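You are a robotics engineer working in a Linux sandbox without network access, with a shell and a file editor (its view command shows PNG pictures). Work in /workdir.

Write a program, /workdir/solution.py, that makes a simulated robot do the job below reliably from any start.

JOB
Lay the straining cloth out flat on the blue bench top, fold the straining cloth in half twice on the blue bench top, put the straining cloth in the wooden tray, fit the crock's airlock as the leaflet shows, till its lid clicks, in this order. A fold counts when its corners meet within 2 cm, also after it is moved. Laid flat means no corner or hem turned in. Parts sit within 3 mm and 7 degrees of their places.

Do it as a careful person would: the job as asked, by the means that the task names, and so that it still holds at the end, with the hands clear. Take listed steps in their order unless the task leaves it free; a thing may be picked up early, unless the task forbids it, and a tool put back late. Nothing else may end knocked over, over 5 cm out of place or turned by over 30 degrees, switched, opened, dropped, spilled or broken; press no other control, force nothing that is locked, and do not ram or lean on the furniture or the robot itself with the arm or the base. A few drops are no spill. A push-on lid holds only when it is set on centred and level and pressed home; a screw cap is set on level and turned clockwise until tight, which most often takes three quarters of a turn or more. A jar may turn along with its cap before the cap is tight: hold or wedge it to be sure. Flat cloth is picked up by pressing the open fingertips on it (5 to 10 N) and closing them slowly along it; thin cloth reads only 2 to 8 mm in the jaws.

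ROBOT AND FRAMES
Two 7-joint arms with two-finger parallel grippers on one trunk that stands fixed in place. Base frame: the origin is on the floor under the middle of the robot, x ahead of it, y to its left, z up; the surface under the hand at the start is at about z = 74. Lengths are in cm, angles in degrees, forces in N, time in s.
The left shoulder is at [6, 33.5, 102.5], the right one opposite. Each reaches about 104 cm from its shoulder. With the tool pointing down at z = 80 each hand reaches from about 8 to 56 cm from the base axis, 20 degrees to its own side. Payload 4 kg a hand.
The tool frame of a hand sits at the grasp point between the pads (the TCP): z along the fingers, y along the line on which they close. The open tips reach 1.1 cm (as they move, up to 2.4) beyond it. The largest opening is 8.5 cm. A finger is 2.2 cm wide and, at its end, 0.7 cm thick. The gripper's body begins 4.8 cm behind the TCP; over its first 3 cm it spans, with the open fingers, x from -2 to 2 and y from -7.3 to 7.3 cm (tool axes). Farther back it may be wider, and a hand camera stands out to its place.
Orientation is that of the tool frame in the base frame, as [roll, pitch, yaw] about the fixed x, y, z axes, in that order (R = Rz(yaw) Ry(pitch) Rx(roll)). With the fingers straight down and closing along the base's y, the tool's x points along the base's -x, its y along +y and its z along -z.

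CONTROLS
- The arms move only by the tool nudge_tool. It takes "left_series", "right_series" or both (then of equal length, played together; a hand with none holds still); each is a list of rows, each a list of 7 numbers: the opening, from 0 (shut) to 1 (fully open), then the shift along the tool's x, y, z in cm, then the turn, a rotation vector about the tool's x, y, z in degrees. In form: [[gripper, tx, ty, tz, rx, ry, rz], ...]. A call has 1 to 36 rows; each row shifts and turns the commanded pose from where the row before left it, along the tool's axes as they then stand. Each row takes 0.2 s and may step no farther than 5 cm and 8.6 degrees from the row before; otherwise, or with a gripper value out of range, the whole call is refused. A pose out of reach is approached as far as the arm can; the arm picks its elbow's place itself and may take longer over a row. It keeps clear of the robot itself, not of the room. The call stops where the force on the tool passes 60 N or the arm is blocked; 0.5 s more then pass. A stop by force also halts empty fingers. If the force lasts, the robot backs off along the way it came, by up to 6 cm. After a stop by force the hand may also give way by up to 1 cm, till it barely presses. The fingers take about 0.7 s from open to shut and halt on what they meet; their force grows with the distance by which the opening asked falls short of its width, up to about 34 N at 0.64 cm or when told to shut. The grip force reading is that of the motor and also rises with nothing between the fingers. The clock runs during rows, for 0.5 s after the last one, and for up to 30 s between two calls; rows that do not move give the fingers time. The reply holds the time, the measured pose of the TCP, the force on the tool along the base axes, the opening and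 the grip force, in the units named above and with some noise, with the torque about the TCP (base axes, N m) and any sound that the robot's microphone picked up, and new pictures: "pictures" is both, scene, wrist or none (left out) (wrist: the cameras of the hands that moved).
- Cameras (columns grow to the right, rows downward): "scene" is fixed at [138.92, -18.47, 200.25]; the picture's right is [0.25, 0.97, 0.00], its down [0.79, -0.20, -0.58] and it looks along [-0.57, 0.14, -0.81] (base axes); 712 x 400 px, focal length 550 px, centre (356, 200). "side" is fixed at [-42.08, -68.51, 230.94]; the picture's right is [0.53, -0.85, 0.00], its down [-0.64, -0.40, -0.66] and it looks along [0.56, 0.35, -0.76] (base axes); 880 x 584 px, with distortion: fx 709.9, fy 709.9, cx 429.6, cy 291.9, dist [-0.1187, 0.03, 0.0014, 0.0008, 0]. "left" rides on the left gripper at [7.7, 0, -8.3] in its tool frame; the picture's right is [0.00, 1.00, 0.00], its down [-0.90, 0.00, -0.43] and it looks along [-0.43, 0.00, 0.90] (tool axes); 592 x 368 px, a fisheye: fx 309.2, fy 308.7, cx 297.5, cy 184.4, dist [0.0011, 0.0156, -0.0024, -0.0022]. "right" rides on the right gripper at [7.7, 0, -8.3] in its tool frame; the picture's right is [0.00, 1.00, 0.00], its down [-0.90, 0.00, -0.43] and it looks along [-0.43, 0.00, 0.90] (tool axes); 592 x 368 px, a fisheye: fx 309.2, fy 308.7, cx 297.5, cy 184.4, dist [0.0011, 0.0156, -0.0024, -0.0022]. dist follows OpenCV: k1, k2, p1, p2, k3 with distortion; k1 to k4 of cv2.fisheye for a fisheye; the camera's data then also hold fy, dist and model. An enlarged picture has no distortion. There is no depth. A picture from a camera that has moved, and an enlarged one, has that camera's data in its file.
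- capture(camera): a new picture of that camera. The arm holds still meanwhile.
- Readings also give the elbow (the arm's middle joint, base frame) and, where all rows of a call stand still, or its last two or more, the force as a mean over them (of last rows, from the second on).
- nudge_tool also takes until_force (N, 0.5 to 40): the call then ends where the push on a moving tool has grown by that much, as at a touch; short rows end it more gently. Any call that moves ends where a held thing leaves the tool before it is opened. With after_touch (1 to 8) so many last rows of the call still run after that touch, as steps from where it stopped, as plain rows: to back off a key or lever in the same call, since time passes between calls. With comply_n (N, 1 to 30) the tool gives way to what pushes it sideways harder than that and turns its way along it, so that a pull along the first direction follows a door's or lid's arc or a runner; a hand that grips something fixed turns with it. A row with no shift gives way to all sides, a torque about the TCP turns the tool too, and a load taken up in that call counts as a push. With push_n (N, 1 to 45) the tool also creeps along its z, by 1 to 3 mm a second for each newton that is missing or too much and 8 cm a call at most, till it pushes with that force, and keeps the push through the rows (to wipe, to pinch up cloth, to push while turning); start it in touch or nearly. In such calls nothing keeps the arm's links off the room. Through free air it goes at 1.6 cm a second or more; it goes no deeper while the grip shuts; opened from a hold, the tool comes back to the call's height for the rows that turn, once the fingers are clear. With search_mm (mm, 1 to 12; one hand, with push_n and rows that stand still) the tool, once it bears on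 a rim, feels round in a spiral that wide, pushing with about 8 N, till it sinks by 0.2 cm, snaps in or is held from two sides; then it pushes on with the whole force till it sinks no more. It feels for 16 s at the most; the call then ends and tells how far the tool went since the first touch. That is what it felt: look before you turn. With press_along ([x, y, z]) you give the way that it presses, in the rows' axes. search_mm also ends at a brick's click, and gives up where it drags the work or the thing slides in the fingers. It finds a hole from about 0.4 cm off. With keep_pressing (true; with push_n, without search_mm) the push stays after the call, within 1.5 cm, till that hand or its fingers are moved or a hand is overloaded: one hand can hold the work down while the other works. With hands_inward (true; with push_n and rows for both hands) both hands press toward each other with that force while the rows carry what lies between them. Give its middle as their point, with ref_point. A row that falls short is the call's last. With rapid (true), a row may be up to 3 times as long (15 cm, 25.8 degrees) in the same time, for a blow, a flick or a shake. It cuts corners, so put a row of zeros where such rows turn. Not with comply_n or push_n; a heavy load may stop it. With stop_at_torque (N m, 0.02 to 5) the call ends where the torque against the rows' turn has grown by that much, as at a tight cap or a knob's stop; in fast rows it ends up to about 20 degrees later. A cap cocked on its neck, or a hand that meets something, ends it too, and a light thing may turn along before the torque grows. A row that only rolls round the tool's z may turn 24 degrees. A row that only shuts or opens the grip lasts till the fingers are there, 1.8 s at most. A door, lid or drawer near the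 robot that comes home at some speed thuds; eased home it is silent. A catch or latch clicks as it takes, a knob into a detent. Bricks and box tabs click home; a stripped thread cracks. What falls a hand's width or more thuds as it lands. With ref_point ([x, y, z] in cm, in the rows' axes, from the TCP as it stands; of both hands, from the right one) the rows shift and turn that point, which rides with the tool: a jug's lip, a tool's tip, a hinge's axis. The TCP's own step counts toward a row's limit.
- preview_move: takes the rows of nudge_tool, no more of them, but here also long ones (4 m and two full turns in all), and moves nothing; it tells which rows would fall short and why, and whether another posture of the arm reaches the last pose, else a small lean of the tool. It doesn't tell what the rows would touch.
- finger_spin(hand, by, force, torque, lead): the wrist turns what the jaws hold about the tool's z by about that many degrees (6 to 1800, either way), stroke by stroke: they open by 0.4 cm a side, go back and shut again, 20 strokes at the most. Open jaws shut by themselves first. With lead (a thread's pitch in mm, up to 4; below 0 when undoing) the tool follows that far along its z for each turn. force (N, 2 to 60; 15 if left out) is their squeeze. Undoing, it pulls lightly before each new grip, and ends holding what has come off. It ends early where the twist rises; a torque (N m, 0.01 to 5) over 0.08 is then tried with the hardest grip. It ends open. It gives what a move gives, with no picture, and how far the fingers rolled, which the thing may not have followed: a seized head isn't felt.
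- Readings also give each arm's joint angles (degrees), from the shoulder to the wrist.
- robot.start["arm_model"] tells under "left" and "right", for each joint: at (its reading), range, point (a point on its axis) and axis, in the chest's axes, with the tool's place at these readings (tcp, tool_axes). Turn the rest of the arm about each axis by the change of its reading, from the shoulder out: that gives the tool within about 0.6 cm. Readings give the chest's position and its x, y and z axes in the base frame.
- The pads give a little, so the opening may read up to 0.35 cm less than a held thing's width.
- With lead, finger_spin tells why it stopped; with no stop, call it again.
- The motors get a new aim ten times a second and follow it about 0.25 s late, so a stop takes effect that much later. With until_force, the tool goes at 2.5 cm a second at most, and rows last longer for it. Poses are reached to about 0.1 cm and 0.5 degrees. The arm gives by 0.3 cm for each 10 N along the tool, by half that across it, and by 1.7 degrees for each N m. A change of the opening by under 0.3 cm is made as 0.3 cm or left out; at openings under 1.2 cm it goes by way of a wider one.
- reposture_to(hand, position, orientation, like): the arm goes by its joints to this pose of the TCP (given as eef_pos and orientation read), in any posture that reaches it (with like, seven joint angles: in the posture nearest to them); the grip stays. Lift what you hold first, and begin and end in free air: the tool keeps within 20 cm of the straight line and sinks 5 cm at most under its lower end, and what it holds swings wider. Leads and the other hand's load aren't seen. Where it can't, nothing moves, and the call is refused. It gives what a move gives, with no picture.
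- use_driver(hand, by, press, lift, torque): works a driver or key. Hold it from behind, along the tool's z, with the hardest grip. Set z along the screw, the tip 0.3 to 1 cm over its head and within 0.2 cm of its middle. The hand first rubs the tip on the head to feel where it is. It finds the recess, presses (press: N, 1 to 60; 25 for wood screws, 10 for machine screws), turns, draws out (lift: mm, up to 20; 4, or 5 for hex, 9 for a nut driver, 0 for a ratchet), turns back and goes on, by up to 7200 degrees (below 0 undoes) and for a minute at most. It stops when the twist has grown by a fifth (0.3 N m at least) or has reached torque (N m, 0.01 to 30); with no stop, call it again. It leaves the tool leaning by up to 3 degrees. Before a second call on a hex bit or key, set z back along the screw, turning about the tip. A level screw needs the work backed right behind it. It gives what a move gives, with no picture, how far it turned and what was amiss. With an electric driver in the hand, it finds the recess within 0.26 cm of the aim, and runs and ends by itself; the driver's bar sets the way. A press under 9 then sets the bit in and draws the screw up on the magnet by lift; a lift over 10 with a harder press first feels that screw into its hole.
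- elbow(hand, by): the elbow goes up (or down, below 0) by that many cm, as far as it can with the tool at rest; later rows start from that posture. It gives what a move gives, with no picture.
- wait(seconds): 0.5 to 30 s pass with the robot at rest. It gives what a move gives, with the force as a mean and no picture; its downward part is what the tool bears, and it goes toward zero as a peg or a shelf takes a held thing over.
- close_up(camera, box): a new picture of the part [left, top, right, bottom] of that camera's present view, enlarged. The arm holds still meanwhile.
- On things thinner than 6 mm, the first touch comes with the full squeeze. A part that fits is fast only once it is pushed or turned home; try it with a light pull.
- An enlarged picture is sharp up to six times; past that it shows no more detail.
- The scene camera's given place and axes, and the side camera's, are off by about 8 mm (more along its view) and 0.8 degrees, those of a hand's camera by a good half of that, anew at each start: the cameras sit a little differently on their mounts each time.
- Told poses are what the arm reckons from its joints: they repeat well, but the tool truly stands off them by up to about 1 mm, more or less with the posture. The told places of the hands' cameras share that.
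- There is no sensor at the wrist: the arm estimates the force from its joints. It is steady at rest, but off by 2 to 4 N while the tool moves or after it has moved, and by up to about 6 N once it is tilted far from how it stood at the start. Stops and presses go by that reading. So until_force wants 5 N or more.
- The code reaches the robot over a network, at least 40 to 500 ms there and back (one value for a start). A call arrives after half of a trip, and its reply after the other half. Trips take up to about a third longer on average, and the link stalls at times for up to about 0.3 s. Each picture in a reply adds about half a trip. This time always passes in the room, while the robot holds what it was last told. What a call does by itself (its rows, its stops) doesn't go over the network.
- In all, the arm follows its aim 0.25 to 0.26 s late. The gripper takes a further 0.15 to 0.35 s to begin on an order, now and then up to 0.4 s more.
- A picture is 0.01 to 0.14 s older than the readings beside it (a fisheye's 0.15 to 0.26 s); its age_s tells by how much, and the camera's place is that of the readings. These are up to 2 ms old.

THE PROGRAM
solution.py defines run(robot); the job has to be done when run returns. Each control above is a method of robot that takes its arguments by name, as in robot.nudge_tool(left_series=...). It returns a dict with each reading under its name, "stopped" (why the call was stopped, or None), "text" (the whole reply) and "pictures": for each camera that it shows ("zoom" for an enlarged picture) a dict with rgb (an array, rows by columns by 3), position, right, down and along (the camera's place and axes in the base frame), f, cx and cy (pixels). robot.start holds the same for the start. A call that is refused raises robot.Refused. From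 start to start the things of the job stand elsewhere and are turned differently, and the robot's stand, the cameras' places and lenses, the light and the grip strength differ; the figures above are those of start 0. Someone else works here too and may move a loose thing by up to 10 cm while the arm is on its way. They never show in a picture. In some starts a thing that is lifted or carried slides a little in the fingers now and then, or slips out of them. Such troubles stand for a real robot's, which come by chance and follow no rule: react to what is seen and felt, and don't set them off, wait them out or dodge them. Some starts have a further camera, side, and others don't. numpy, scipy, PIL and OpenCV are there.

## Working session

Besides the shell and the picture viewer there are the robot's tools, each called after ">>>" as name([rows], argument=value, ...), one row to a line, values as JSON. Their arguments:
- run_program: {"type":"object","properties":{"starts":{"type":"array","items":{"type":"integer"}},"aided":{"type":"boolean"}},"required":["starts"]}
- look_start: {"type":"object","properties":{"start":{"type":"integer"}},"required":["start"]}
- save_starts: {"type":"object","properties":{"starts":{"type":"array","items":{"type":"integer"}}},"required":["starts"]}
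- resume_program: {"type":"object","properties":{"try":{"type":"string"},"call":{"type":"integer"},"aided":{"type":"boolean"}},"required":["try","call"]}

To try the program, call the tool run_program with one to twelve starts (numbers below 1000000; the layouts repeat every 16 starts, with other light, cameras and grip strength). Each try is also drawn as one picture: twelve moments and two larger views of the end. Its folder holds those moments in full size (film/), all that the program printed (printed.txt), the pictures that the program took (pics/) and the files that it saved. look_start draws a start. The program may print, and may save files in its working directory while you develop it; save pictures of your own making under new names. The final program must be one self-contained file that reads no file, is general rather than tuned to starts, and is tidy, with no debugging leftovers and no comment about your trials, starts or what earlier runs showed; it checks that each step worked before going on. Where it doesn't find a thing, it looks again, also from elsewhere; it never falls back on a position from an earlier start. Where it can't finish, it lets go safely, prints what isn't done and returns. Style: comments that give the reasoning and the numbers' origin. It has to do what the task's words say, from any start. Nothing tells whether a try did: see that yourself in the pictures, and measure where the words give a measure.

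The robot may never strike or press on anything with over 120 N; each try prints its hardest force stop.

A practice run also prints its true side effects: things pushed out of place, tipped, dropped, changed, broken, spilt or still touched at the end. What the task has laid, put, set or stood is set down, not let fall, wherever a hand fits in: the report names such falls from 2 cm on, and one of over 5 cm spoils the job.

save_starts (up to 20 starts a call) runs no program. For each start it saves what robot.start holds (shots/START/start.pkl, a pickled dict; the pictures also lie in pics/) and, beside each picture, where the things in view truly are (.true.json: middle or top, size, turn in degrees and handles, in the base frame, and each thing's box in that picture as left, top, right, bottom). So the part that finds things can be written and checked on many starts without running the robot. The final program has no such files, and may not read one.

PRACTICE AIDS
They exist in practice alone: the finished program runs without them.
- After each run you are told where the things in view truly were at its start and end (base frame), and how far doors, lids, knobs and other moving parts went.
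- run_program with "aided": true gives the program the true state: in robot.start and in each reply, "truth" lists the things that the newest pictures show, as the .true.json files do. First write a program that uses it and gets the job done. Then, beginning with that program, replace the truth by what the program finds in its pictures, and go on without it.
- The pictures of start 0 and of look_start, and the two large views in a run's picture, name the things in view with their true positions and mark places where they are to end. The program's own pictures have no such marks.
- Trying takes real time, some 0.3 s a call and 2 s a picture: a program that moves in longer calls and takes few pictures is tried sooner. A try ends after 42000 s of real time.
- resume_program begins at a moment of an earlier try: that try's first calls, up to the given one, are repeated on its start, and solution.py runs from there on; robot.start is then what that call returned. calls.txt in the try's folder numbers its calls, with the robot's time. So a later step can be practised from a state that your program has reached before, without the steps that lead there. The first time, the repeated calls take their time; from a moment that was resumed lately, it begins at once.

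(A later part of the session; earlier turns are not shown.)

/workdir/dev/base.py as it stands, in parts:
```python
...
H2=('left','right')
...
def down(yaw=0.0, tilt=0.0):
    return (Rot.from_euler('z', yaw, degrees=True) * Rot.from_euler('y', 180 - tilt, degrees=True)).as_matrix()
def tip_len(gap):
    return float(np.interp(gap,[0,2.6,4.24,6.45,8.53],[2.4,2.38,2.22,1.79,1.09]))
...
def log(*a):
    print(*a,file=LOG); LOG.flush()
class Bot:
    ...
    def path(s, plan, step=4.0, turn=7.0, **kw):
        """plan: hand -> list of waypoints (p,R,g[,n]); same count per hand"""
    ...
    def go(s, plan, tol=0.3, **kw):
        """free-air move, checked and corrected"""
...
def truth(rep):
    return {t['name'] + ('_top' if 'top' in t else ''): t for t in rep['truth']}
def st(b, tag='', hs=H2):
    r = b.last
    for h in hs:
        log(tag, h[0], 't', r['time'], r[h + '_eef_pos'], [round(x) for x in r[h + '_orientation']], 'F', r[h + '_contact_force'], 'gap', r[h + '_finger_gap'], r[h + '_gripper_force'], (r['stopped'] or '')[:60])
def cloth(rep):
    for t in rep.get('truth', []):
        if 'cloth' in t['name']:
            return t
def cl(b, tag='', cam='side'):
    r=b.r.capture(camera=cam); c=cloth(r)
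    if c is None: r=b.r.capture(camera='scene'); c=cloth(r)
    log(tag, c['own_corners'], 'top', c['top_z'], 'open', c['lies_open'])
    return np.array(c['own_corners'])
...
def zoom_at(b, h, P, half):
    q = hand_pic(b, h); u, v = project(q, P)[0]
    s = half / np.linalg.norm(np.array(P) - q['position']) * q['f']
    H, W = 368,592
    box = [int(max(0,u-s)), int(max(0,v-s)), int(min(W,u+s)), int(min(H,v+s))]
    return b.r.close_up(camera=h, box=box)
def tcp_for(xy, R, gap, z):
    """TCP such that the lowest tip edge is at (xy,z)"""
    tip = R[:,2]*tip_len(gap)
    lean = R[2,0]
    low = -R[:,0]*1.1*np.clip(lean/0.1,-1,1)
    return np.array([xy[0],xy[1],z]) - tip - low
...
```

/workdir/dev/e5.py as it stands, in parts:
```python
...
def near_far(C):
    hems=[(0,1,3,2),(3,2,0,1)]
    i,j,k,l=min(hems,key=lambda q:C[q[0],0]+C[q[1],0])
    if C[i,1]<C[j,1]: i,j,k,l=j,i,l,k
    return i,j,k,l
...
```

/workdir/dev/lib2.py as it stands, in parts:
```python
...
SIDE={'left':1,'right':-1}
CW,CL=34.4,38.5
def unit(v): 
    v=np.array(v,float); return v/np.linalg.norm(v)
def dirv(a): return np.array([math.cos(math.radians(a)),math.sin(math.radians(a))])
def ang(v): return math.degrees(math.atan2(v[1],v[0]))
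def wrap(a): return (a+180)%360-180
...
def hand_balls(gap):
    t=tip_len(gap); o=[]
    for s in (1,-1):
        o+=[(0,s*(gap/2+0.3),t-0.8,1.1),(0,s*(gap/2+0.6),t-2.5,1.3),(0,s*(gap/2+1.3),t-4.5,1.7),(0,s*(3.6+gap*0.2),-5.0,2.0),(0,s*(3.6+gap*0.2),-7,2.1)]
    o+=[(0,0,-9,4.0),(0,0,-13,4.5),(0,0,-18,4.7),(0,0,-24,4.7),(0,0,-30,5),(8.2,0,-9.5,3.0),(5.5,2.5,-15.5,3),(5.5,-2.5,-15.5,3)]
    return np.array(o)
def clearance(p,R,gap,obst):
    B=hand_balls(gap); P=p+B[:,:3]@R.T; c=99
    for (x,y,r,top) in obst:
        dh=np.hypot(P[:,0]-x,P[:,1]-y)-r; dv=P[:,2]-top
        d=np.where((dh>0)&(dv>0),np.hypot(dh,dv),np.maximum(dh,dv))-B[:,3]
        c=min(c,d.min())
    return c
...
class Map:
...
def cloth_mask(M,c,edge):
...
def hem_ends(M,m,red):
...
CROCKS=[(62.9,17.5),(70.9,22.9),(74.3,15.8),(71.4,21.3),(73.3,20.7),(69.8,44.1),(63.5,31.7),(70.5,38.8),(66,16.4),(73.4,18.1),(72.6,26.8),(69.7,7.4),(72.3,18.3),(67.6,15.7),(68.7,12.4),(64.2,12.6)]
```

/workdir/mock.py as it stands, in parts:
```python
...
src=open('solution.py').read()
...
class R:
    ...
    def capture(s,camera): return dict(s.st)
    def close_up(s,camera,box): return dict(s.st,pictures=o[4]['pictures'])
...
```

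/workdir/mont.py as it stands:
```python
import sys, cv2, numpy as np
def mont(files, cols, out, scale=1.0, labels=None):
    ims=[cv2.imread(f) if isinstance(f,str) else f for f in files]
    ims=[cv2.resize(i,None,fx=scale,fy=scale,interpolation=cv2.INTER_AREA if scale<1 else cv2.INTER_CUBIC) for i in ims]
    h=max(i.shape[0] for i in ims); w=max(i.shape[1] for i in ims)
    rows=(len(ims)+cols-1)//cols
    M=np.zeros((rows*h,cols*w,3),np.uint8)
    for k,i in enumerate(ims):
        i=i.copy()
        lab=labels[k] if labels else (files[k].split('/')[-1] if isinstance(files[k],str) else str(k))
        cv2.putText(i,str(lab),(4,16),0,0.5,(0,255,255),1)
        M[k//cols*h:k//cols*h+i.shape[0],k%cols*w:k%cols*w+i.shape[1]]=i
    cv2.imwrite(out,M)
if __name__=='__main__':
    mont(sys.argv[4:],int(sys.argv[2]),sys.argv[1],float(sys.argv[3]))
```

```bash
cd /workdir; python3 mont.py v/a.png 7 0.33 $(ls runs/009_start2/pics/*zoom.png | tail -14) $(ls runs/010_start12/pics/*zoom.png| tail -14); grep -A2 -E "^ push" runs/009_start2/log.txt | grep -E "push|shut" | cut -c1-110 | head -28
```

```text
 push l t 42.5 [41.87, 1.87, 76.45] [180, 0, -172] F [-0.5, 1.9, 6.4] gap 3.4 0.9 
 push r t 42.5 [46.05, -26.72, 76.47] [180, 0, -172] F [-1.2, 2.4, 8.3] gap 3.4 0.6 
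 shut l t 45.8 [41.84, 1.88, 76.54] [180, 0, -172] F [-1.8, 1.1, 6.4] gap 0.0 29.9 
 shut r t 45.8 [46.12, -26.68, 76.58] [180, 0, -172] F [-0.8, 3.4, 7.0] gap 0.17 38.9 
 push l t 54.0 [41.23, 1.11, 76.53] [-180, 0, -172] F [-3.2, 1.7, 6.4] gap 2.39 0.2 
 push r t 54.0 [45.39, -27.74, 76.55] [180, 0, -172] F [1.4, 0.9, 6.6] gap 2.35 0.1 
 shut l t 57.0 [41.25, 1.12, 76.52] [180, 0, -172] F [-3.3, 2.2, 7.6] gap 0.0 27.1 
 shut r t 57.0 [45.45, -27.68, 76.53] [180, 0, -172] F [1.9, 2.7, 6.2] gap 0.0 30.9 
 push l t 65.5 [41.18, 1.42, 76.58] [-180, 0, -172] F [-2.6, 1.1, 6.4] gap 1.68 0.6 
 push r t 65.5 [45.56, -28.5, 76.57] [180, 0, -172] F [-1.7, 0.8, 7.4] gap 1.68 0.0 
 shut l t 72.2 [41.2, 1.42, 76.55] [-180, 0, -172] F [-0.9, -0.6, 5.5] gap 0.0 22.0 
 shut r t 72.2 [45.57, -28.48, 76.55] [180, 0, -172] F [1.3, 4.0, 7.3] gap 0.0 5.2 
 push l t 80.7 [41.19, 0.92, 76.46] [-180, 0, -172] F [-0.5, 0.3, 7.0] gap 3.4 0.1 
 push r t 80.7 [45.32, -27.71, 76.44] [-180, 0, -172] F [-2.6, 0.2, 7.4] gap 3.4 1.4 
 shut l t 82.6 [41.19, 0.85, 76.54] [-180, 0, -172] F [-0.6, -0.3, 7.4] gap 0.0 33.1 
 shut r t 82.6 [45.48, -27.55, 76.61] [180, 0, -172] F [1.2, 4.0, 7.0] gap 0.23 42.9 
 push l t 90.8 [38.27, -2.17, 76.47] [180, 0, -168] F [-2.0, 2.1, 7.8] gap 3.4 0.9 
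 push r t 90.8 [44.09, -30.21, 76.47] [-180, 0, -168] F [-0.5, 2.1, 7.5] gap 3.4 0.6 
 shut l t 98.1 [38.28, -2.26, 76.55] [-180, 0, -168] F [-1.9, 2.1, 7.1] gap 0.0 15.6 
 shut r t 98.1 [44.17, -30.05, 76.67] [180, 0, -168] F [-0.5, 3.5, 7.2] gap 0.27 11.3 
 push l t 106.3 [36.66, -4.53, 76.51] [-180, 0, -166] F [-1.9, 2.5, 9.8] gap 2.39 0.4 
 push r t 106.3 [43.41, -32.56, 76.54] [180, 0, -166] F [-0.8, 0.7, 8.3] gap 2.35 0.0 
 shut l t 113.4 [36.68, -4.77, 76.54] [-180, 0, -167] F [-1.9, 1.2, 10.0] gap 0.17 2.0 
 shut r t 113.4 [43.41, -32.44, 76.54] [180, 0, -166] F [1.1, 1.4, 9.0] gap 0.13 43.0 
 push l t 123.3 [37.08, -6.98, 76.3] [180, 0, -165] F [-0.1, 2.4, 6.8] gap 4.51 0.3 
 push r t 123.3 [44.11, -33.06, 76.31] [-180, 0, -165] F [-2.5, 1.5, 7.4] gap 4.56 0.7 
 shut l t 131.0 [37.18, -7.65, 76.58] [-179, 0, -165] F [0.9, -5.1, 6.8] gap 0.36 13.6 
 shut r t 131.0 [44.02, -32.41, 76.55] [179, 0, -164] F [-3.7, 13.3, 7.0] gap 0.44 11.5 
```

View /workdir/v/a.png

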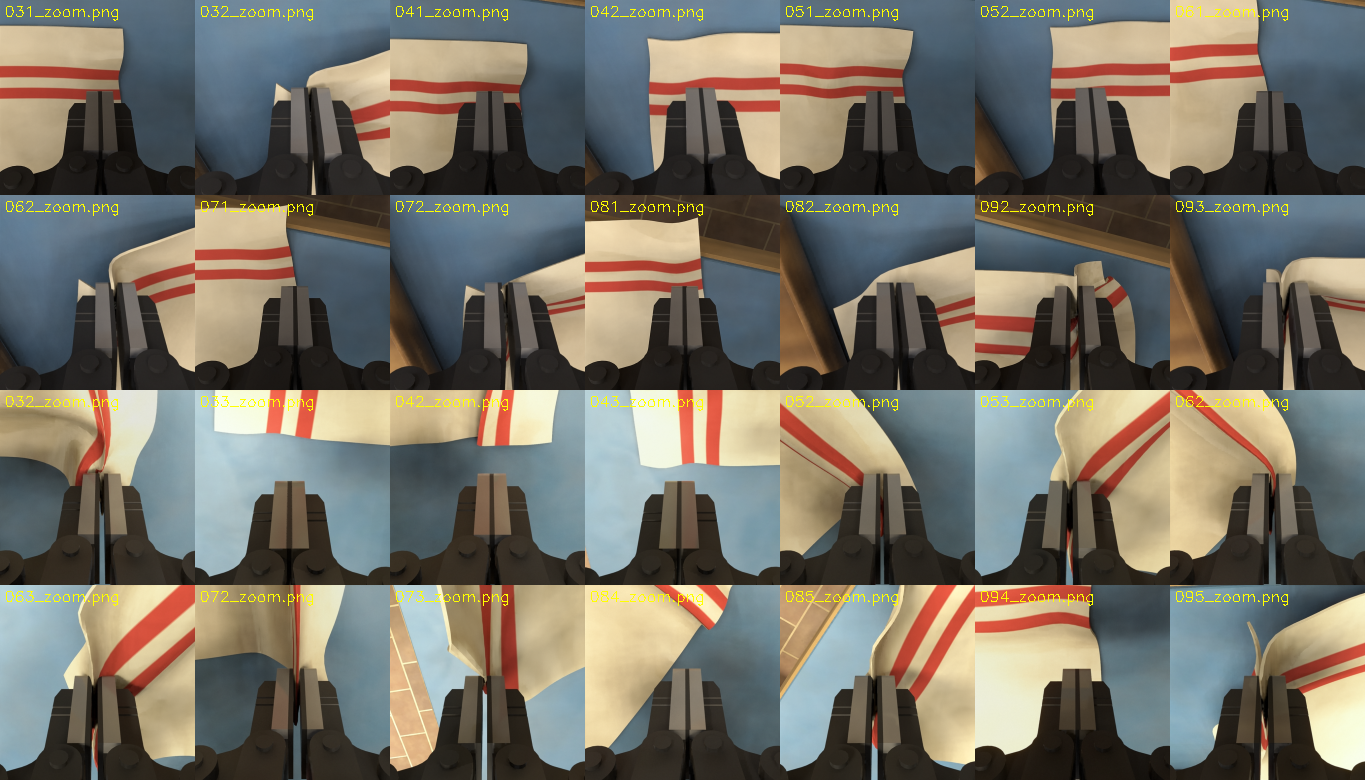

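```bash
cd /workdir; python3 mont.py v/a.png 3 0.72 runs/009_start2/pics/062_zoom.png runs/009_start2/pics/092_zoom.png runs/009_start2/pics/051_zoom.png runs/010_start12/pics/095_zoom.png runs/010_start12/pics/073_zoom.png runs/010_start12/pics/063_zoom.png
```

```text
(no output)
```

View /workdir/v/a.png

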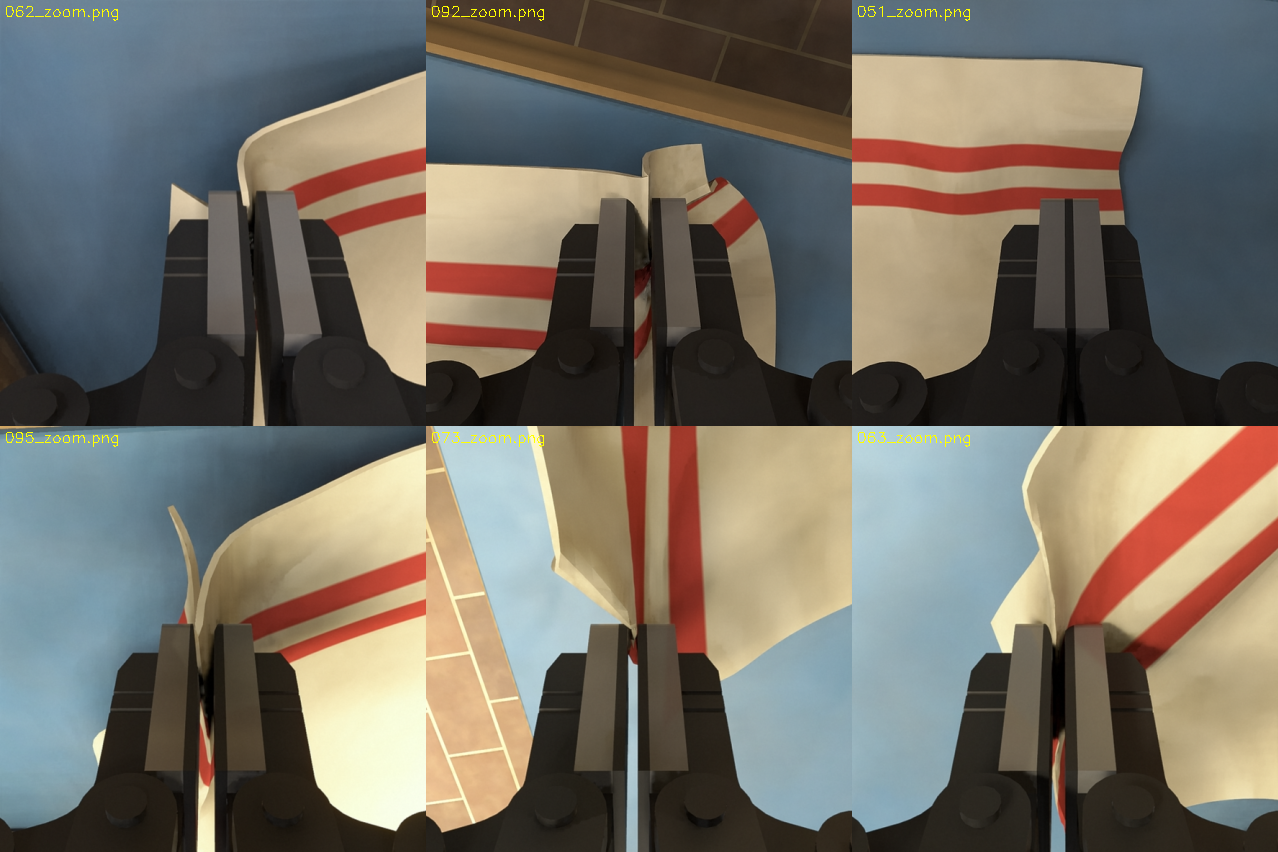

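```bash
cd /workdir; python3 - <<'E'
import pickle,numpy as np
s=pickle.load(open('shots/10/start.pkl','rb'))
print([k for k in s])
for h in ('left','right'):
    m=s['arm_model'][h]
    print(h,{k:v for k,v in m.items() if k!='joints'} if isinstance(m,dict) else '')
    if 'joints' in m:
        for j in m['joints']: print('  ',j)
E
grep -n -E "TRIAL 1" -A8 runs/008_start10/log.txt | cut -c1-150; cat runs/007_start9/log.txt | cut -c1-420 | grep -i -m3 -E "reach|joint"
```

```text
['stopped', 'text', 'time', 'left_eef_pos', 'left_orientation', 'left_contact_force', 'left_ft_torque', 'left_finger_gap', 'left_gripper_force', 'left_joint angles', 'left_elbow', 'right_eef_pos', 'right_orientation', 'right_contact_force', 'right_ft_torque', 'right_finger_gap', 'right_gripper_force', 'right_joint angles', 'right_elbow', 'chest position', 'chest axes', 'pictures', 'arm_model']
left {'at': [-53.42, 4.82, -0.94, 89.87, 0.04, 85.28, -127.56], 'range': [[-175.0, 175.0], [-126.0, 126.0], [-175.0, 175.0], [2.0, 145.0], [-175.0, 175.0], [-117.0, 117.0], [-175.0, 175.0]], 'point': [[6.0, 33.0, -12.84], [5.57, 33.32, 0.0], [6.11, 35.12, 20.96], [7.67, 36.15, 41.93], [20.83, 52.24, 40.22], [27.27, 60.6, 39.36], [27.3, 60.59, 22.61]], 'axis': [[0.0, 0.0, -1.0], [-0.8031, 0.5959, 0.0], [0.0501, 0.0675, 0.9965], [-0.7932, 0.609, -0.0014], [0.6071, 0.7904, -0.0818], [-0.7931, 0.6091, -0.0007], [0.0008, -0.0001, -1.0]], 'slides': [False, False, False, False, False, False, False], 'tcp': [27.31, 60.59, 8.41], 'tool_axes': [[-1.0, -0.0006, -0.0008], [-0.0006, 1.0, -0.0001], [0.0008, -0.0001, -1.0]]}
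right {'at': [-4.62, 29.74, -40.09, 76.31, 18.86, 80.56, 145.3], 'range': [[-175.0, 175.0], [-126.0, 126.0], [-175.0, 175.0], [2.0, 145.0], [-175.0, 175.0], [-117.0, 117.0], [-175.0, 175.0]], 'point': [[6.0, -33.0, -12.84], [5.96, -33.54, 0.0], [16.31, -35.01, 18.27], [26.4, -35.34, 36.74], [42.98, -23.1, 33.54], [51.55, -17.13, 31.81], [51.55, -17.1, 15.06]], 'axis': [[0.0, 0.0, 1.0], [0.0805, 0.9968, 0.0], [-0.4945, 0.0399, -0.8683], [-0.4958, 0.8075, 0.3195], [-0.8107, -0.5623, 0.1633], [-0.5699, 0.8217, 0.0006], [-0.0003, -0.0009, 1.0]], 'slides': [False, False, False, False, False, False, False], 'tcp': [51.55, -17.09, 0.86], 'tool_axes': [[-1.0, -0.0007, -0.0003], [-0.0007, 1.0, 0.0009], [0.0003, 0.0009, -1.0]]}
12:TRIAL 1 (2.4, 1.0, 1.2, 0, 28, 3, 7)
13-OFF 0 {'left': [5.26, 3.51], 'right': [4.73, 0.36]} None True
14-OFF 1 {'left': [4.94, 3.51], 'right': [2.42, 0.32]} None True
15-OFF 2 {'left': [4.66, 3.51], 'right': [1.09, 0.25]} None True
16- push l t 62.4 [77.74, 10.01, 80.94] [180, 28, -171] F [-0.4, -0.5, 2.1] gap 2.41 0.2 
17- push r t 62.4 [84.11, -18.04, 76.72] [-180, 28, -168] F [-0.1, 0.5, 3.2] gap 2.41 0.2 
18- shut l t 65.0 [77.69, 10.03, 80.26] [-180, 28, -171] F [0.4, -0.8, 1.5] gap 0.0 26.8 
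19- shut r t 65.0 [84.27, -18.0, 76.7] [-180, 28, -168] F [-1.5, -1.4, 6.9] gap 0.0 21.2 
20- up l t 66.0 [77.72, 10.05, 83.75] [180, 28, -171] F [-0.9, -1.5, -0.2] gap 0.0 26.2 
    right hand out of reach, approached as far as the arm can: row 5 (row 5: joint 4 at its end (1 is at the shoulder); short by 2.6 cm and 0.0 degrees)
    right hand out of reach, approached as far as the arm can: row 1 (row 1: joint 4 at its end (1 is at the shoulder); short by 0.2 cm and 5.0 degrees)
    left hand out of reach, approached as far as the arm can: row 1 (row 1: the arm would meet the other arm; short by 2.6 cm and 3.0 degrees) | right hand out of reach, approached as far as the arm can: row 1 (row 1: the arm would meet the other arm; short by 2.3 cm and 3.0 degrees)
```

```bash
cd /workdir; python3 - <<'E'
import pickle,numpy as np,json,glob
for i in range(16):
    T={}
    for f in glob.glob('shots/%d/pics/*.true.json'%i):
        for t in json.load(open(f))['things']: T[t['name']+('_top' if 'top' in t else '')]=t
    b=T['blue bench top_top']['top']; edge=b[0]-34; tr=T['wooden tray_top']
    o=' '.join('%s(%.0f,%.0f)'%(k,*T[n]['centre'][:2]) if n in T else k+'?' for k,n in (('K','cider crock'),('ring','green neck ring'),('bung','rubber bung'),('cup','airlock cup'),('fl','yellow float'),('lid','red airlock lid')))
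    print(i,'e%.0f yb%.0f'%(edge,b[1]),'cl(%.0f,%.0f)'%tuple(T['straining cloth']['centre'][:2]),'tr(%.0f,%.0f,%.0f)'%(*tr['top'][:2],(tr['yaw']+45)%90-45),o)
E
```

```text
0 e38 yb-10 cl(51,-13) tr(65,-37,8) K(63,18) ring(43,41) bung(55,32) cup(47,22) fl(62,4) lid(58,42)
1 e33 yb0 cl(53,-4) tr(57,-36,5) K(71,23) ring(51,28) bung(59,36) cup(48,14) fl(47,36) lid(63,50)
2 e38 yb-5 cl(54,-10) tr(60,-44,27) K(74,16) ring(56,20) bung(61,30) cup(50,15) fl(64,35) lid(63,42)
3 e38 yb-5 cl(58,-2) tr(62,-39,-24) K(71,21) ring(47,11) bung(60,36) cup(64,47) fl(51,26) lid(53,46)
4 e38 yb0 cl(55,1) tr(58,-33,-4) K(73,21) ring(50,16) bung(69,45) cup(60,32) fl(59,25) lid(56,44)
5 e38 yb0 cl(54,-1) tr(58,-33,-12) K(70,44) ring(50,29) bung(58,52) cup(66,14) fl(69,25) lid(52,22)
6 e33 yb0 cl(54,-2) tr(59,-30,6) K(64,32) ring(36,33) bung(35,20) cup(45,33) fl(37,26) lid(47,15)
7 e43 yb5 cl(58,10) tr(70,-32,27) K(70,39) ring(56,38) bung(55,58) cup(55,26) fl(57,22) lid(67,55)
8 e38 yb-10 cl(59,-8) tr(68,-47,-18) K(66,16) ring(51,14) bung(48,3) cup(57,30) fl(61,45) lid(73,36)
9 e38 yb-10 cl(63,-9) tr(64,-51,19) K(73,18) ring(61,40) bung(56,29) cup(72,35) fl(41,22) lid(60,20)
10 e38 yb0 cl(57,2) tr(70,-40,24) K(73,27) ring(43,50) bung(58,42) cup(43,27) fl(70,48) lid(59,29)
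11 e33 yb-15 cl(51,-17) tr(53,-43,-12) K(70,7) ring(46,34) bung(57,34) cup(50,-0) fl(57,24) lid(49,8)
12 e43 yb-10 cl(65,-8) tr(74,-43,1) K(72,18) ring(58,28) bung(59,17) cup(72,38) fl(48,37) lid(60,44)
13 e33 yb-5 cl(50,-8) tr(62,-40,-15) K(68,16) ring(53,8) bung(36,28) cup(58,29) fl(59,52) lid(50,30)
14 e43 yb-5 cl(58,-6) tr(71,-48,-10) K(69,12) ring(68,36) bung(50,49) cup(50,24) fl(68,43) lid(63,27)Traceback (most recent call last):
  File "<stdin>", line 6, in <module>
KeyError: 'blue bench top_top'
```

```bash
cd /workdir; cat > dev/lib3.py <<'E'
REC=[]
def rec(tag,r):
    REC.append((tag,r)); pickle.dump(REC,open('rec.pkl','wb')); return r
def hand(az,lean=0): return down(az+180,-lean)
def shoulder(h): return np.array([6,33.5*SIDE[h],102.5])
def span(h,tip,R): return np.linalg.norm(np.array(tip)-33.35*R[:,2]-shoulder(h))
def fit(h,tip,R,lo=29,hi=68):
    """R leaned toward/away from the shoulder as little as reach needs"""
    d=span(h,tip,R)
    if lo<=d<=hi: return R
    u=np.array(tip)-shoulder(h); u[2]=0; ax=np.cross(unit(u),[0,0,1])*(1 if d>hi else -1)
    for t in range(1,80):
        Q=Rot.from_rotvec(ax*math.radians(t)).as_matrix()@R
        if lo<=span(h,tip,Q)<=hi: break
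    return Q
def lean_for(h,tip,az,pref=0,lo=29,hi=68.5):
    for t in sorted(range(-45,75),key=lambda t:abs(t-pref)):
        if lo<=span(h,tip,hand(az,t))<=hi: return t
    return None
def at(tip,R,g=None,gap=0):
    """waypoint with the middle of the tips over tip[:2], lowest edge at tip[2]"""
    p=np.array(tip,float)-R[:,2]*tip_len(gap); p[2]+=1.1*abs(R[2,0])+(gap/2+0.7)*abs(R[2,1]); return (p,R,g)
def tip_of(b,h):
    p,R=b.cmd[h]; return p+R[:,2]*2.4
def cam_pose(pos,az,lean=25.5):
    R=hand(az,lean); return (np.array(pos,float)-R@[7.7,0,-8.3],R,1)
def az_of(R): return ang(-np.cross(R[:,1],[0,0,1]))
def unwind(b):
    plan={}
    for h in H2:
        s=np.sign(b.last[h+'_joint angles'][6])*SIDE[h]; p0=b.cmd[h][0]; p1=np.array([45,30*SIDE[h],110.])
        plan[h]=[(p0+(p1-p0)*k,hand(180+s*180*k,0),1) for k in (1/3,2/3,1)]
    b.go(plan,turn=8.5)
PARK={'left':([40,33,108],hand(0,10),None),'right':([40,-38,108],hand(0,10),None)}
def up(b,h,z):
    p=b.cmd[h][0].copy(); p[2]=max(p[2],z); return (p,None,None)
def look_cloth(b,c,tag,half=27,ht=48):
    b.go({'left':[up(b,'left',95),PARK['left']],'right':[up(b,'right',95),cam_pose([c[0]-ht/6,c[1],74+ht],0)]},step=4.9,turn=8.5)
    r=rec(tag,zoom_at(b,'right',[c[0],c[1],74],half)); t=cloth(r)
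    log('LOOK',tag,'t',b.last['time'],t['own_corners'],'top',t['top_z'],'open',t['lies_open'])
    return r['pictures']['zoom'],np.array(t['own_corners']),t
def hands_apart(pa,pb):
    A,B=[hand_balls(g) for _,_,g in (pa,pb)]
    P=pa[0]+A[:,:3]@pa[1].T; Q=pb[0]+B[:,:3]@pb[1].T
    return (np.linalg.norm(P[:,None]-Q[None],axis=2)-A[:,3][:,None]-B[:,3][None]).min()
def sites(h,M,m,tip,gap,obst):
    tip,out=tip
    gx=np.arange(-6,6.01,0.3); C=tip+np.stack(np.meshgrid(gx,gx),-1).reshape(-1,2); res=[]
    for az in range(-90,91,15):
        u=dirv(az); v=dirv(az+90)
        foot=np.array([a*u+s*(gap/2+0.6)*v for s in(1,-1) for a in(-0.7,0,0.7)]+[k*v for k in(-1,0,1)])
        ok=M.at(m,C[:,None]+foot[None]).min(1)>0
        if not ok.any(): continue
        d=np.linalg.norm(C-tip,axis=1)+99*~ok; c=C[d.argmin()]
        for lean in (-15,0,15,25,35):
            R=hand(az,lean); p=tcp_for(c,R,gap,74); dd=span(h,np.r_[c,74],R)
            cost=d.min()+1.0*abs(v@out)+0.02*abs(lean-10)+0.004*abs(az)+3*max(0,dd-68.5)+3*max(0,29-dd)+2*max(0,1.5-clearance(p,R,gap,obst))
            res.append((cost,c,az,lean,(p,R,gap)))
    return sorted(res,key=lambda q:q[0])
def pick_pair(L,Rr):
    return min(((a[0]+c[0]+2*max(0,4-hands_apart(a[4],c[4])),a,c) for a in L[:25] for c in Rr[:25]),key=lambda q:q[0])
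RNG=np.random.default_rng(0)
def grab(b,spots,gap,inward,anchor=None,tag=''):
    todo=dict(spots); z0=84
    for n in range(4):
        g=gap/8.5; style=int(RNG.integers(3))
        b.go({h:[(tcp_for(xy,R,gap,z0),R,g),(tcp_for(xy,R,gap,76.5),R,g)] for h,(xy,R) in todo.items()},step=4.5,turn=8.5,tol=0.5)
        b.path({h:[(tcp_for(xy,R,gap,74.45),R,g)] for h,(xy,R) in todo.items()},step=1.1)
        pa=[float(x) for x in unit(np.mean([R.T@[0,0,-1] for _,R in todo.values()],0))]
        plan={}
        for h in todo:
            p=b.cmd[h][0].copy(); w=[(None,None,g,5)]; sh=np.r_[anchor[h],0]*gap/2 if anchor else todo[h][1][:,0]*[0.06,0.06,0]
            if style==0: w+=[(p+sh,None,0,3)]
            elif style==1: w+=[(p+sh*k/7,None,g*(1-k/7)) for k in range(1,8)]
            else: w+=[(p+sh*k/4,None,g*(1-k/4)) for k in range(1,5)]
            plan[h]=w+[(None,None,0,3)]
        t0=b.last['time']; b.path(plan,push_n=7,press_along=pa)
        for h,(xy,R) in todo.items():
            b.cmd[h]=(b.cmd[h][0],R)
            log('PINCH',tag,n,h[0],'style',style,'gap0',gap,'lean',round(math.degrees(math.acos(min(1,-R[2,2])))),'->',b.last[h+'_finger_gap'],b.last[h+'_gripper_force'],'dt',round(b.last['time']-t0,1),'F',b.last[h+'_contact_force'])
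        todo={h:(xy+inward[h]*0.7,R) for h,(xy,R) in todo.items() if b.last[h+'_finger_gap']<0.07}
        if not todo: return True
        gap+=0.8; z0=77
        b.path({h:[(b.cmd[h][0]+[0,0,2],None,None)] for h in todo})
    return False
def holding(b,hs=H2): return all(b.last[h+'_finger_gap']>0.06 for h in hs)
def let_go(b,hs,gap=3.0,out=None):
    plan={}
    for h in hs:
        p=b.cmd[h][0]; o=np.r_[out[h],0] if out else np.zeros(3)
        plan[h]=[(p+o*gap/2,None,gap/8.5,3),(None,None,None,1),(p+o*gap/2+[0,0,2],None,None,2),(p+o*gap/2+[0,0,10],None,None)]
    b.path(plan)
def slide(b,spots,moves,push=5,gap=0):
    b.go({h:[at(np.r_[xy,82],R,gap/8.5,gap),at(np.r_[xy,74.7],R,gap/8.5,gap)] for h,(xy,R) in spots.items()},step=4.5,turn=8.5,tol=0.5)
    pa=[float(x) for x in unit(np.mean([R.T@[0,0,-1] for _,R in spots.values()],0))]
    b.path({h:[(None,None,None,5),(b.cmd[h][0]+np.r_[moves[h],0],None,None,3),(None,None,None,1)] for h in spots},step=1,push_n=push,press_along=pa); st(b,'slid',spots)
    for h,(xy,R) in spots.items(): b.cmd[h]=(b.cmd[h][0],R)
    b.path({h:[(b.cmd[h][0]+[0,0,1],None,None),(b.cmd[h][0]+[0,0,10],None,None)] for h in spots})
def lay_curve(L,drag=3):
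    """(distance from the end, height) of the held edge"""
    return [(L+3+drag,L+2),(L-3+drag,L-3),(L*0.5+drag,L*0.58),(5+drag/2,5),(2,1.5),(0,0.35)]
E
cat > dev/e8.py <<'E'
def run(robot):
    global RNG
    b=Bot(robot); T=truth(robot.start)
    c=np.array(T['straining cloth']['centre']); RNG=np.random.default_rng(int(c[0]*10+c[1]*77)%1000)
    unwind(b); st(b,'unwound'); log(b.last['left_joint angles'],b.last['right_joint angles'])
    b.go({'left':[cam_pose([52,25,120],0)],'right':[cam_pose([52,-25,120],0)]},turn=8.5)
    for h in H2: T.update(truth(rec('A'+h,robot.capture(camera=h))))
    k=np.array(T['cider crock']['centre']); tr=T['wooden tray_top']
    idx=int(np.argmin(np.linalg.norm(np.array(CROCKS)-k[:2],axis=1))); V=idx%2; D=(idx//2)%2; X=idx%3; log('variant',V,D,X)
    yb=T['blue bench top_top']['top'][1]; edge=T['blue bench top_top']['top'][0]-34
    obst=[(t['centre'][0],t['centre'][1],t['size'][0]/2+(2 if t['tilt']>45 else 0),t['foot_top_z'][1]) for n,t in T.items() if 'foot_top_z' in t and 'tray' not in n and 'leaf' not in n]
    yl=min(y-r-(6.5 if top>80 else 3.5) for x,y,r,top in obst); yc=min(yl-CW/2,-3)
    obst=[o for o in obst if o[3]<88]+[(k[0],k[1],5.75,85),(k[0],k[1],3.5,87),(k[0],k[1],2,89.2)]
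    a=wrap(tr['yaw']*4)/4; tc=np.array(tr['top'][:2]); ext=13.5*(abs(math.sin(math.radians(a)))+abs(math.cos(math.radians(a))))
    log('edge',edge,'yc',yc,'tray left',tc[1]+ext,'need',yc-CW/2-3)
    if tc[1]+ext>yc-CW/2-3:
        t2=np.array([max(tc[0],edge+16),max(yb-62+14,min(tc[1],yc-CW/2-4-13.5))])
        G=lambda tc,a,z:(np.r_[tc-dirv(a)*13.1,z],hand(a-90,0))
        b.go({'right':[(*G(tc,a,92),0.5),(*G(tc,a,77.6),0.5)]},turn=8.5)
        b.path({'right':[(None,None,0),(None,None,0,1),(*G(t2,0,77.7),0,10),(None,None,0.4),(*G(t2,0,92),0.4)]},step=2.5); st(b,'tray',['right']); tc=t2; a=0
    def P(h,x,w,z,pref=10):
        tip=[x,yc+SIDE[h]*w/2,74+z]; t=lean_for(h,tip,0,pref,hi=67)
        return at(tip,hand(0,t) if t is not None else fit(h,tip,hand(0,50)))
    def lift():
        b.path({h:[(b.cmd[h][0]+[0,0,5],None,None)] for h in H2},step=2.5); st(b,'up')
        if holding(b): return True
        b.path({h:[(b.cmd[h][0]-[0,0,4],None,None)] for h in H2}); let_go(b,H2); return False
    def stretch(x,w0,w):
        b.go({h:[P(h,x,w0,24),P(h,x,w0,39)] for h in H2},tol=0.8,turn=8.5)
        b.path({h:[(b.cmd[h][0]+[0,SIDE[h]*(w-w0)/2,0],None,None)] for h in H2},step=0.5,until_force=6); st(b,'spread')
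        return abs(tip_of(b,'left')[1]-tip_of(b,'right')[1])-1.0
    def width(): return np.linalg.norm((tip_of(b,'left')-tip_of(b,'right'))[:2])
    def lay_back(w,L,xend,pref=0):
        cur=lay_curve(L); x0=np.mean([tip_of(b,h)[0] for h in H2]); z0=tip_of(b,'left')[2]-74
        pre=[] if z0>30 else [((x0+xend+cur[0][0])/2,L*0.65)]
        b.go({h:[P(h,x,w,z) for x,z in pre]+[P(h,xend+cur[0][0],w,cur[0][1]),(None,None,None,2)] for h in H2},tol=0.8,step=3.5); st(b,'hang'); cl(b,' hanging')
        b.path({h:[P(h,xend+s,w,z,pref) for s,z in cur[1:]] for h in H2},step=2.5); st(b,'laid')
    def slide_back():
        pic,C,t=look_cloth(b,[edge+16,yc],'over'); i,j,k,l=near_far(C)
        sh={}; spots={}
        for h,(n,f,o) in (('left',(i,k,l)),('right',(j,l,k))):
            xy=C[f,:2]+4*unit(C[o,:2]-C[f,:2])+3.5*unit(C[n,:2]-C[f,:2]); mv=np.array([edge+41-C[f,0],np.clip(yc-(C[k,1]+C[l,1])/2,-3,3)])
            spots[h]=(xy,hand(0,lean_for(h,np.r_[xy+mv,74],0,15,hi=67))); sh[h]=mv
        slide(b,spots,sh)
    def corner_pinch(C,pairs,tag):
        spots={}; inw={}; anc={}; gap=3.4
        for h,(i,j,k) in pairs.items():
            u=unit(C[j,:2]-C[i,:2]); d=unit(C[k,:2]-C[i,:2]); d=unit(d-u*(u@d))
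            if D: ax=unit(u+d); xy=C[i,:2]+ax*(1.4+gap/2)
            else: ax=u; xy=C[i,:2]+u*(0.9+gap/2)+d*1.0
            az=wrap(2*(ang(ax)-90))/2; t=lean_for(h,np.r_[xy,74],az,15)
            R=hand(az,t if t is not None else 40)
            if clearance(tcp_for(xy,R,gap,74),R,gap,obst)<1: R=hand(az,lean_for(h,np.r_[xy,74],az,0) or 0); log('clear',clearance(tcp_for(xy,R,gap,74),R,gap,obst))
            spots[h]=(xy,R); inw[h]=ax; anc[h]=ax
        return grab(b,spots,gap,inw,anc,tag+'D%d'%D)
    OUT={h:np.array([0,SIDE[h]]) for h in H2}
    for n in range(3):
        pic,C,t=look_cloth(b,c,'heap',20 if n==0 else 27,40); c=np.array(t['centre'])
        M=Map(pic,c,28,75); m,red=cloth_mask(M,c,edge)
        cost,*two=pick_pair(*[sites(h,M,m,tip,4,obst) for h,tip in zip(H2,hem_ends(M,m,red))]); log('pair',cost,[q[:4] for q in two])
        spots={h:(q[1],q[4][1]) for h,q in zip(H2,two)}
        b.go({h:[(tcp_for(xy,R,4,93),R,0.5)] for h,(xy,R) in spots.items()},step=4.9,turn=8.5)
        if not grab(b,spots,4,{h:unit(c[:2]-spots[h][0]) for h in H2},None,'heap'): let_go(b,H2); continue
        if not lift(): continue
        w0=min(max(width(),18),26)
        if V==0:
            w=stretch(edge+24,w0,34); lay_back(w,35,edge-6); let_go(b,H2); slide_back()
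        else:
            w=stretch(edge+10,w0,34)
            b.path({h:[P(h,edge-4,w,38),P(h,edge-4,w,14)] for h in H2},step=3.5)
            b.path({h:[P(h,edge+3,w,4),P(h,edge+32,w,3),P(h,edge+37,w,0.5)] for h in H2},step=2.5); st(b,'drawn'); let_go(b,H2,3,OUT)
        break
    for n in range(2):
        pic,C,t=look_cloth(b,[edge+21,yc],'pass%d'%(n+1))
        if t['lies_open']>=0.96: break
        i,j,k,l=near_far(C); farside=(V==0)==(n==0)
        if farside: i,j,k,l=k,l,i,j
        if not corner_pinch(C,{'left':(i,j,k),'right':(j,i,l)},'corner'): let_go(b,H2); continue
        if not lift(): continue
        w=min(width(),30.5)
        if farside: lay_back(w,37.5,edge-4); let_go(b,H2); slide_back()
        else: lay_back(w,37.5,edge+2.5); let_go(b,H2,3.4,OUT)
    else: pic,C,t=look_cloth(b,[edge+21,yc],'pass3')
    if t['lies_open']<0.8: return
    # hang fold 1
    i,j,k,l=near_far(C); spots={}; inw={}
    mids={'left':(C[i,:2]+C[k,:2])/2,'right':(C[j,:2]+C[l,:2])/2}; lat=unit(mids['left']-mids['right']); gap=float(RNG.choice([3.6,4.8]))
    for h in H2:
        inw[h]=-lat*SIDE[h]; xy=mids[h]+inw[h]*1.4; az=ang(inw[h]); spots[h]=(xy,hand(az,lean_for(h,np.r_[xy,74],az,0,hi=70) or 0))
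    b.go({h:[(tcp_for(xy,R,4,93),fit(h,np.r_[xy,93],R),0.5)] for h,(xy,R) in spots.items()},step=4.9,turn=8.5)
    if not grab(b,spots,gap,inw,None,'mid1'): return
    w=width(); x0=tip_of(b,'left')[0]
    def Q(h,x,z): tip=[x,yc+SIDE[h]*w/2,74+z]; return at(tip,fit(h,tip,hand(-90*SIDE[h],0)))
    cur=lay_curve(19.3); xend=edge+3.5
    b.go({h:[Q(h,x0,10),Q(h,x0,cur[0][1]),Q(h,xend+cur[0][0],cur[0][1]),(None,None,None,2)] for h in H2},step=2.5,tol=0.8); st(b,'hang1'); cl(b,' hanging')
    b.path({h:[Q(h,xend+s,z) for s,z in cur[1:]] for h in H2},step=2); cl(b,' held'); let_go(b,H2,2.0)
    pic,C,t=look_cloth(b,[edge+14,yc],'fold1',22,40); log('FOLD1',np.round(C[0]-C[3],1),np.round(C[1]-C[2],1))
    if max(np.linalg.norm(C[0]-C[3]),np.linalg.norm(C[1]-C[2]))>6: return
    lp,rp=((0,3),(1,2)) if C[0,1]>C[1,1] else ((1,2),(0,3))
    top=0 if l in (0,1) else 1; top=1-top if False else top
    # the far half lies below, the near half on top?  decide by height
    zt=[C[0,2]+C[1,2],C[2,2]+C[3,2]]; top=int(np.argmax(zt)); log('top',top,zt,'near was',i)
    mis={'left':C[lp[1-top],:2]-C[lp[top],:2],'right':C[rp[1-top],:2]-C[rp[top],:2]}
    if max(np.linalg.norm(v) for v in mis.values())>0.7:
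        spots={}
        for h,q,o in (('left',lp,rp),('right',rp,lp)):
            xy=C[q[top],:2]+3*unit(C[o[top],:2]-C[q[top],:2])+[-3,0]; spots[h]=(xy,hand(0,lean_for(h,np.r_[xy,74],0,15)))
        slide(b,spots,mis,push=4)
        pic,C,t=look_cloth(b,[edge+14,yc],'fix1',22,40); log('FIX1',np.round(C[0]-C[3],1),np.round(C[1]-C[2],1))
    # hang fold 2
    A=(C[lp[0],:2]+C[lp[1],:2])/2; B=(C[rp[0],:2]+C[rp[1],:2])/2; lat=unit(A-B); fw=np.array([lat[1],-lat[0]])
    hem=(A+B)/2; short=min((C[q,:2]-hem)@fw for q in range(4))
    spots={'left':(hem-fw*17.3,hand(ang(-fw),-10)),'right':(hem+fw*(short-1.4),hand(ang(fw),0))}; inw={'left':fw,'right':-fw}
    for h,pref in (('left',-12),('right',0)):
        xy,R=spots[h]; spots[h]=(xy,hand(az_of(R),lean_for(h,np.r_[xy,74],az_of(R),pref,hi=70) or 0))
    b.go({'left':[([40,20,100],hand(-90,0),0.5),(tcp_for(spots['left'][0]+[0,12],spots['left'][1],4,90),spots['left'][1],0.5)],'right':[(tcp_for(*spots['right'],4,z),spots['right'][1],0.5) for z in (95,88)]},step=4.9,turn=8.5)
    gap=float(RNG.choice([3.6,4.8]))
    if not grab(b,spots,gap,inw,None,'mid2'): return
    t0={h:tip_of(b,h) for h in H2}; cur=lay_curve(17.2,2)
    def S(h,y,z): tip=np.r_[t0[h][:2]+lat*y,74+z]; return at(tip,fit(h,tip,spots[h][1],hi=69))
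    b.go({h:[S(h,0,9),S(h,0,cur[0][1]),S(h,12-cur[0][0],cur[0][1]),(None,None,None,2)] for h in H2},step=2.5,tol=0.8); st(b,'hang2'); cl(b,' hanging')
    b.path({h:[S(h,12-s,z+0.2) for s,z in cur[1:]] for h in H2},step=2); st(b,'laid2'); cl(b,' held'); let_go(b,H2,2.0)
    b.go({'left':[([40,20,100],hand(-90,0),0.5)]},step=4.9,turn=8.5)
    pic,C,t=look_cloth(b,[edge+14,yc+3],'fold2',16,32)
    spread=lambda C:np.linalg.norm(C[:,None,:2]-C[None,:,:2],axis=2).max()
    log('FOLD2',round(spread(C),1),np.round(C[:,:2]-C[:,:2].mean(0),1).tolist(),t['corners'])
    if spread(C)>7: return
    # transfer
    K=C[:,:2].mean(0); inx=min((C[:,:2]-K)@fw); iny=max((C[:,:2]-K)@lat); gap=4.8
    if X==0: xy=K+fw*(inx-3.3)+lat*8.3; lead=fw; Lh=16.5; ax=fw
    elif X==1: xy=K-fw*9.3+lat*13.3; lead=lat; Lh=14; ax=lat
    else: xy=K+fw*(inx-1.4)+lat*8.3; lead=fw; Lh=18; ax=lat
    az=wrap(2*(ang(ax)-90+1e-3))/2 if X else ang(ax)+90; R=hand(az,0)
    if not grab(b,{'right':(xy,R)},gap,{'right':-lead},None,'carry%d'%X): return
    h='right'; want=dirv(a) if X!=1 else dirv(a+90); R2=Rot.from_euler('z',wrap(ang(want)-ang(lead)),degrees=True).as_matrix()@R
    end=tc+want*(Lh-9.0); U=lambda p,z,R:at(np.r_[p,74+z],fit(h,np.r_[p,74+z],R))
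    b.go({h:[U(xy-lead*6,10,R),U(xy-lead*10,Lh+7,R),U(tc-want*14,Lh+7,R2),(None,None,None,2)]},step=3); st(b,'carry',[h]); cl(b,' hanging')
    b.path({h:[U(tc-want*14,Lh,R2),U(tc-want*6,9,R2),U(end-want*2,4,R2),U(end,1.2,R2)]},step=2); cl(b,' held'); let_go(b,[h],3.0)
    pic,C,t=look_cloth(b,tc,'tray',16,32); log('TRAY',round(spread(C),1),np.round(C[:,:2]-C[:,:2].mean(0),1).tolist(),t['corners'],t['top_z'])
E
sed -n '/^def near_far/,/^    return i,j,k,l/p' dev/e5.py >> dev/lib3.py
cat dev/base.py dev/lib2.py dev/lib3.py dev/e8.py > solution.py; cat mock.py
```

```text
# dry run of solution.py against a kinematic mock: catches exceptions and refused rows
import sys,pickle,json,glob,numpy as np,os
from scipy.spatial.transform import Rotation as Rot
os.makedirs('/tmp/mock',exist_ok=True)
src=open('solution.py').read()
o=pickle.load(open('runs/004_start3/survey.pkl','rb')); d=pickle.load(open('shots/3/start.pkl','rb'))
T=[]
for q in o: T+=q.get('truth',[])
os.chdir('/tmp/mock')
class R:
    class Refused(Exception): pass
    def __init__(s):
        s.start=dict(d,truth=T); s.st=dict(s.start); s.t=0
    def nudge_tool(s,**k):
        for h in('left','right'):
            rows=k.get(h+'_series')
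            if not rows: continue
            assert len(rows)<=36; json.dumps(rows)
            p=np.array(s.st[h+'_eef_pos']); M=Rot.from_euler('xyz',s.st[h+'_orientation'],degrees=True)
            for r in rows:
                assert 0<=r[0]<=1 and np.linalg.norm(r[1:4])<=5 and np.linalg.norm(r[4:])<=8.6,r
                p=p+M.apply(r[1:4]); M=M*Rot.from_rotvec(r[4:],degrees=True)
            s.st[h+'_eef_pos']=list(np.round(p,2)); s.st[h+'_orientation']=list(M.as_euler('xyz',degrees=True)); s.st[h+'_finger_gap']=max(0.2,r[0]*8.5); n=len(rows)
        s.st['time']=round(s.st['time']+n*0.2+0.7,1); return dict(s.st)
    def capture(s,camera): return dict(s.st)
    def close_up(s,camera,box): return dict(s.st,pictures=o[4]['pictures'])
    def wait(s,seconds): return dict(s.st)
g={}; exec(compile(src,'/workdir/solution.py','exec'),g); r=R(); g['run'](r); print('ok',r.st['time'])
```

```bash
cd /workdir; python3 - <<'E'
s=open('mock.py').read()
s=s.replace("    def close_up(s,camera,box): return dict(s.st,pictures=o[4]['pictures'])","""    def close_up(s,camera,box):
        tag=sys._getframe(2).f_locals.get('tag',''); F=[[40,3,74],[40,-31,74],[78,-31,74],[78,3,74]]
        S={'over':(F,.8),'pass1':(F,.9),'pass2':(F,.93),'pass3':(F,.97),'fold1':([[60,3,74.3],[60,-31,74.3],[61,-31,74],[61,3,74]],.5),'fold2':([[60,-19,74]]*4,.25)}
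        if tag in S: s.st['truth']=[dict(t,own_corners=S[tag][0],lies_open=S[tag][1]) if 'cloth' in t['name'] else t for t in T]
        return dict(s.st,pictures=o[4]['pictures'])""")
s=s.replace("g={}; exec(compile(src,","if len(sys.argv)>1: src=src.replace('V=idx%2','idx='+sys.argv[1]+';V=idx%2')\ng={}; exec(compile(src,")
open('mock.py','w').write(s)
E
for i in 0 1 2 3; do python3 mock.py $i; done; grep -E "pair|OFF|laid|hang" /tmp/mock/log.txt | cut -c1-200
```

```text
ok 199.2
ok 186.8
ok 196.6
ok 189.4
pair 1.7090099208983167 [(np.float64(0.7117140131069658), array([60.91832923,  6.52952089]), -30, 15), (np.float64(0.9972959077913508), array([60.28426149, -8.9580156 ]), 45, 25)]
hang l t 60.1 [np.float64(82.03), np.float64(2.03), np.float64(115.78)] [-180, -55, 0] F [0.0, 0.0, 0.0] gap 0.2 0.1 
hang r t 60.1 [np.float64(82.39), np.float64(-26.73), np.float64(116.02)] [-180, -42, 0] F [0.0, 0.0, 0.0] gap 0.2 0.1 
 hanging [[40, 3, 74], [40, -31, 74], [78, -31, 74], [78, 3, 74]] top 80.6 open 0.9
laid l t 65.8 [np.float64(40.5), np.float64(2.03), np.float64(76.75)] [-180, 0, 0] F [0.0, 0.0, 0.0] gap 0.2 0.1 
laid r t 65.8 [np.float64(40.5), np.float64(-26.73), np.float64(76.75)] [-180, 0, 0] F [0.0, 0.0, 0.0] gap 0.2 0.1 
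hang l t 82.9 [np.float64(75.74), np.float64(0.49), np.float64(115.94)] [180, -47, 0] F [0.0, 0.0, 0.0] gap 0.2 0.1 
hang r t 82.9 [np.float64(76.19), np.float64(-25.19), np.float64(116.11)] [-180, -33, 0] F [0.0, 0.0, 0.0] gap 0.2 0.1 
 hanging [[40, 3, 74], [40, -31, 74], [78, -31, 74], [78, 3, 74]] top 80.6 open 0.93
laid l t 88.6 [np.float64(34.0), np.float64(0.49), np.float64(76.75)] [180, 0, 0] F [0.0, 0.0, 0.0] gap 0.2 0.1 
laid r t 88.6 [np.float64(34.0), np.float64(-25.19), np.float64(76.75)] [-180, 0, 0] F [0.0, 0.0, 0.0] gap 0.2 0.1 
hang1 l t 117.5 [np.float64(66.46), np.float64(3.36), np.float64(97.85)] [-172, -4, -90] F [0.0, 0.0, 0.0] gap 0.2 0.1 
hang1 r t 117.5 [np.float64(66.8), np.float64(-27.89), np.float64(97.7)] [-180, 0, 90] F [0.0, 0.0, 0.0] gap 0.2 0.1 
 hanging [[40, 3, 74], [40, -31, 74], [78, -31, 74], [78, 3, 74]] top 80.6 open 0.97
hang2 l t 153.1 [np.float64(43.73), np.float64(-24.13), np.float64(95.81)] [-178, 13, -180] F [0.0, 0.0, 0.0] gap 0.2 0.1 
hang2 r t 153.1 [np.float64(58.66), np.float64(-24.2), np.float64(95.6)] [-180, 0, 0] F [0.0, 0.0, 0.0] gap 0.2 0.1 
 hanging [[60, 3, 74.3], [60, -31, 74.3], [61, -31, 74], [61, 3, 74]] top 80.6 open 0.5
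laid2 l t 157.2 [np.float64(43.78), np.float64(-2.0), np.float64(77.13)] [180, 12, -180] F [0.0, 0.0, 0.0] gap 0.2 0.1 
laid2 r t 157.2 [np.float64(58.66), np.float64(-2.0), np.float64(76.95)] [-180, 0, 0] F [0.0, 0.0, 0.0] gap 0.2 0.1 
 hanging [[60, -19, 74], [60, -19, 74], [60, -19, 74], [60, -19, 74]] top 80.6 open 0.25
```

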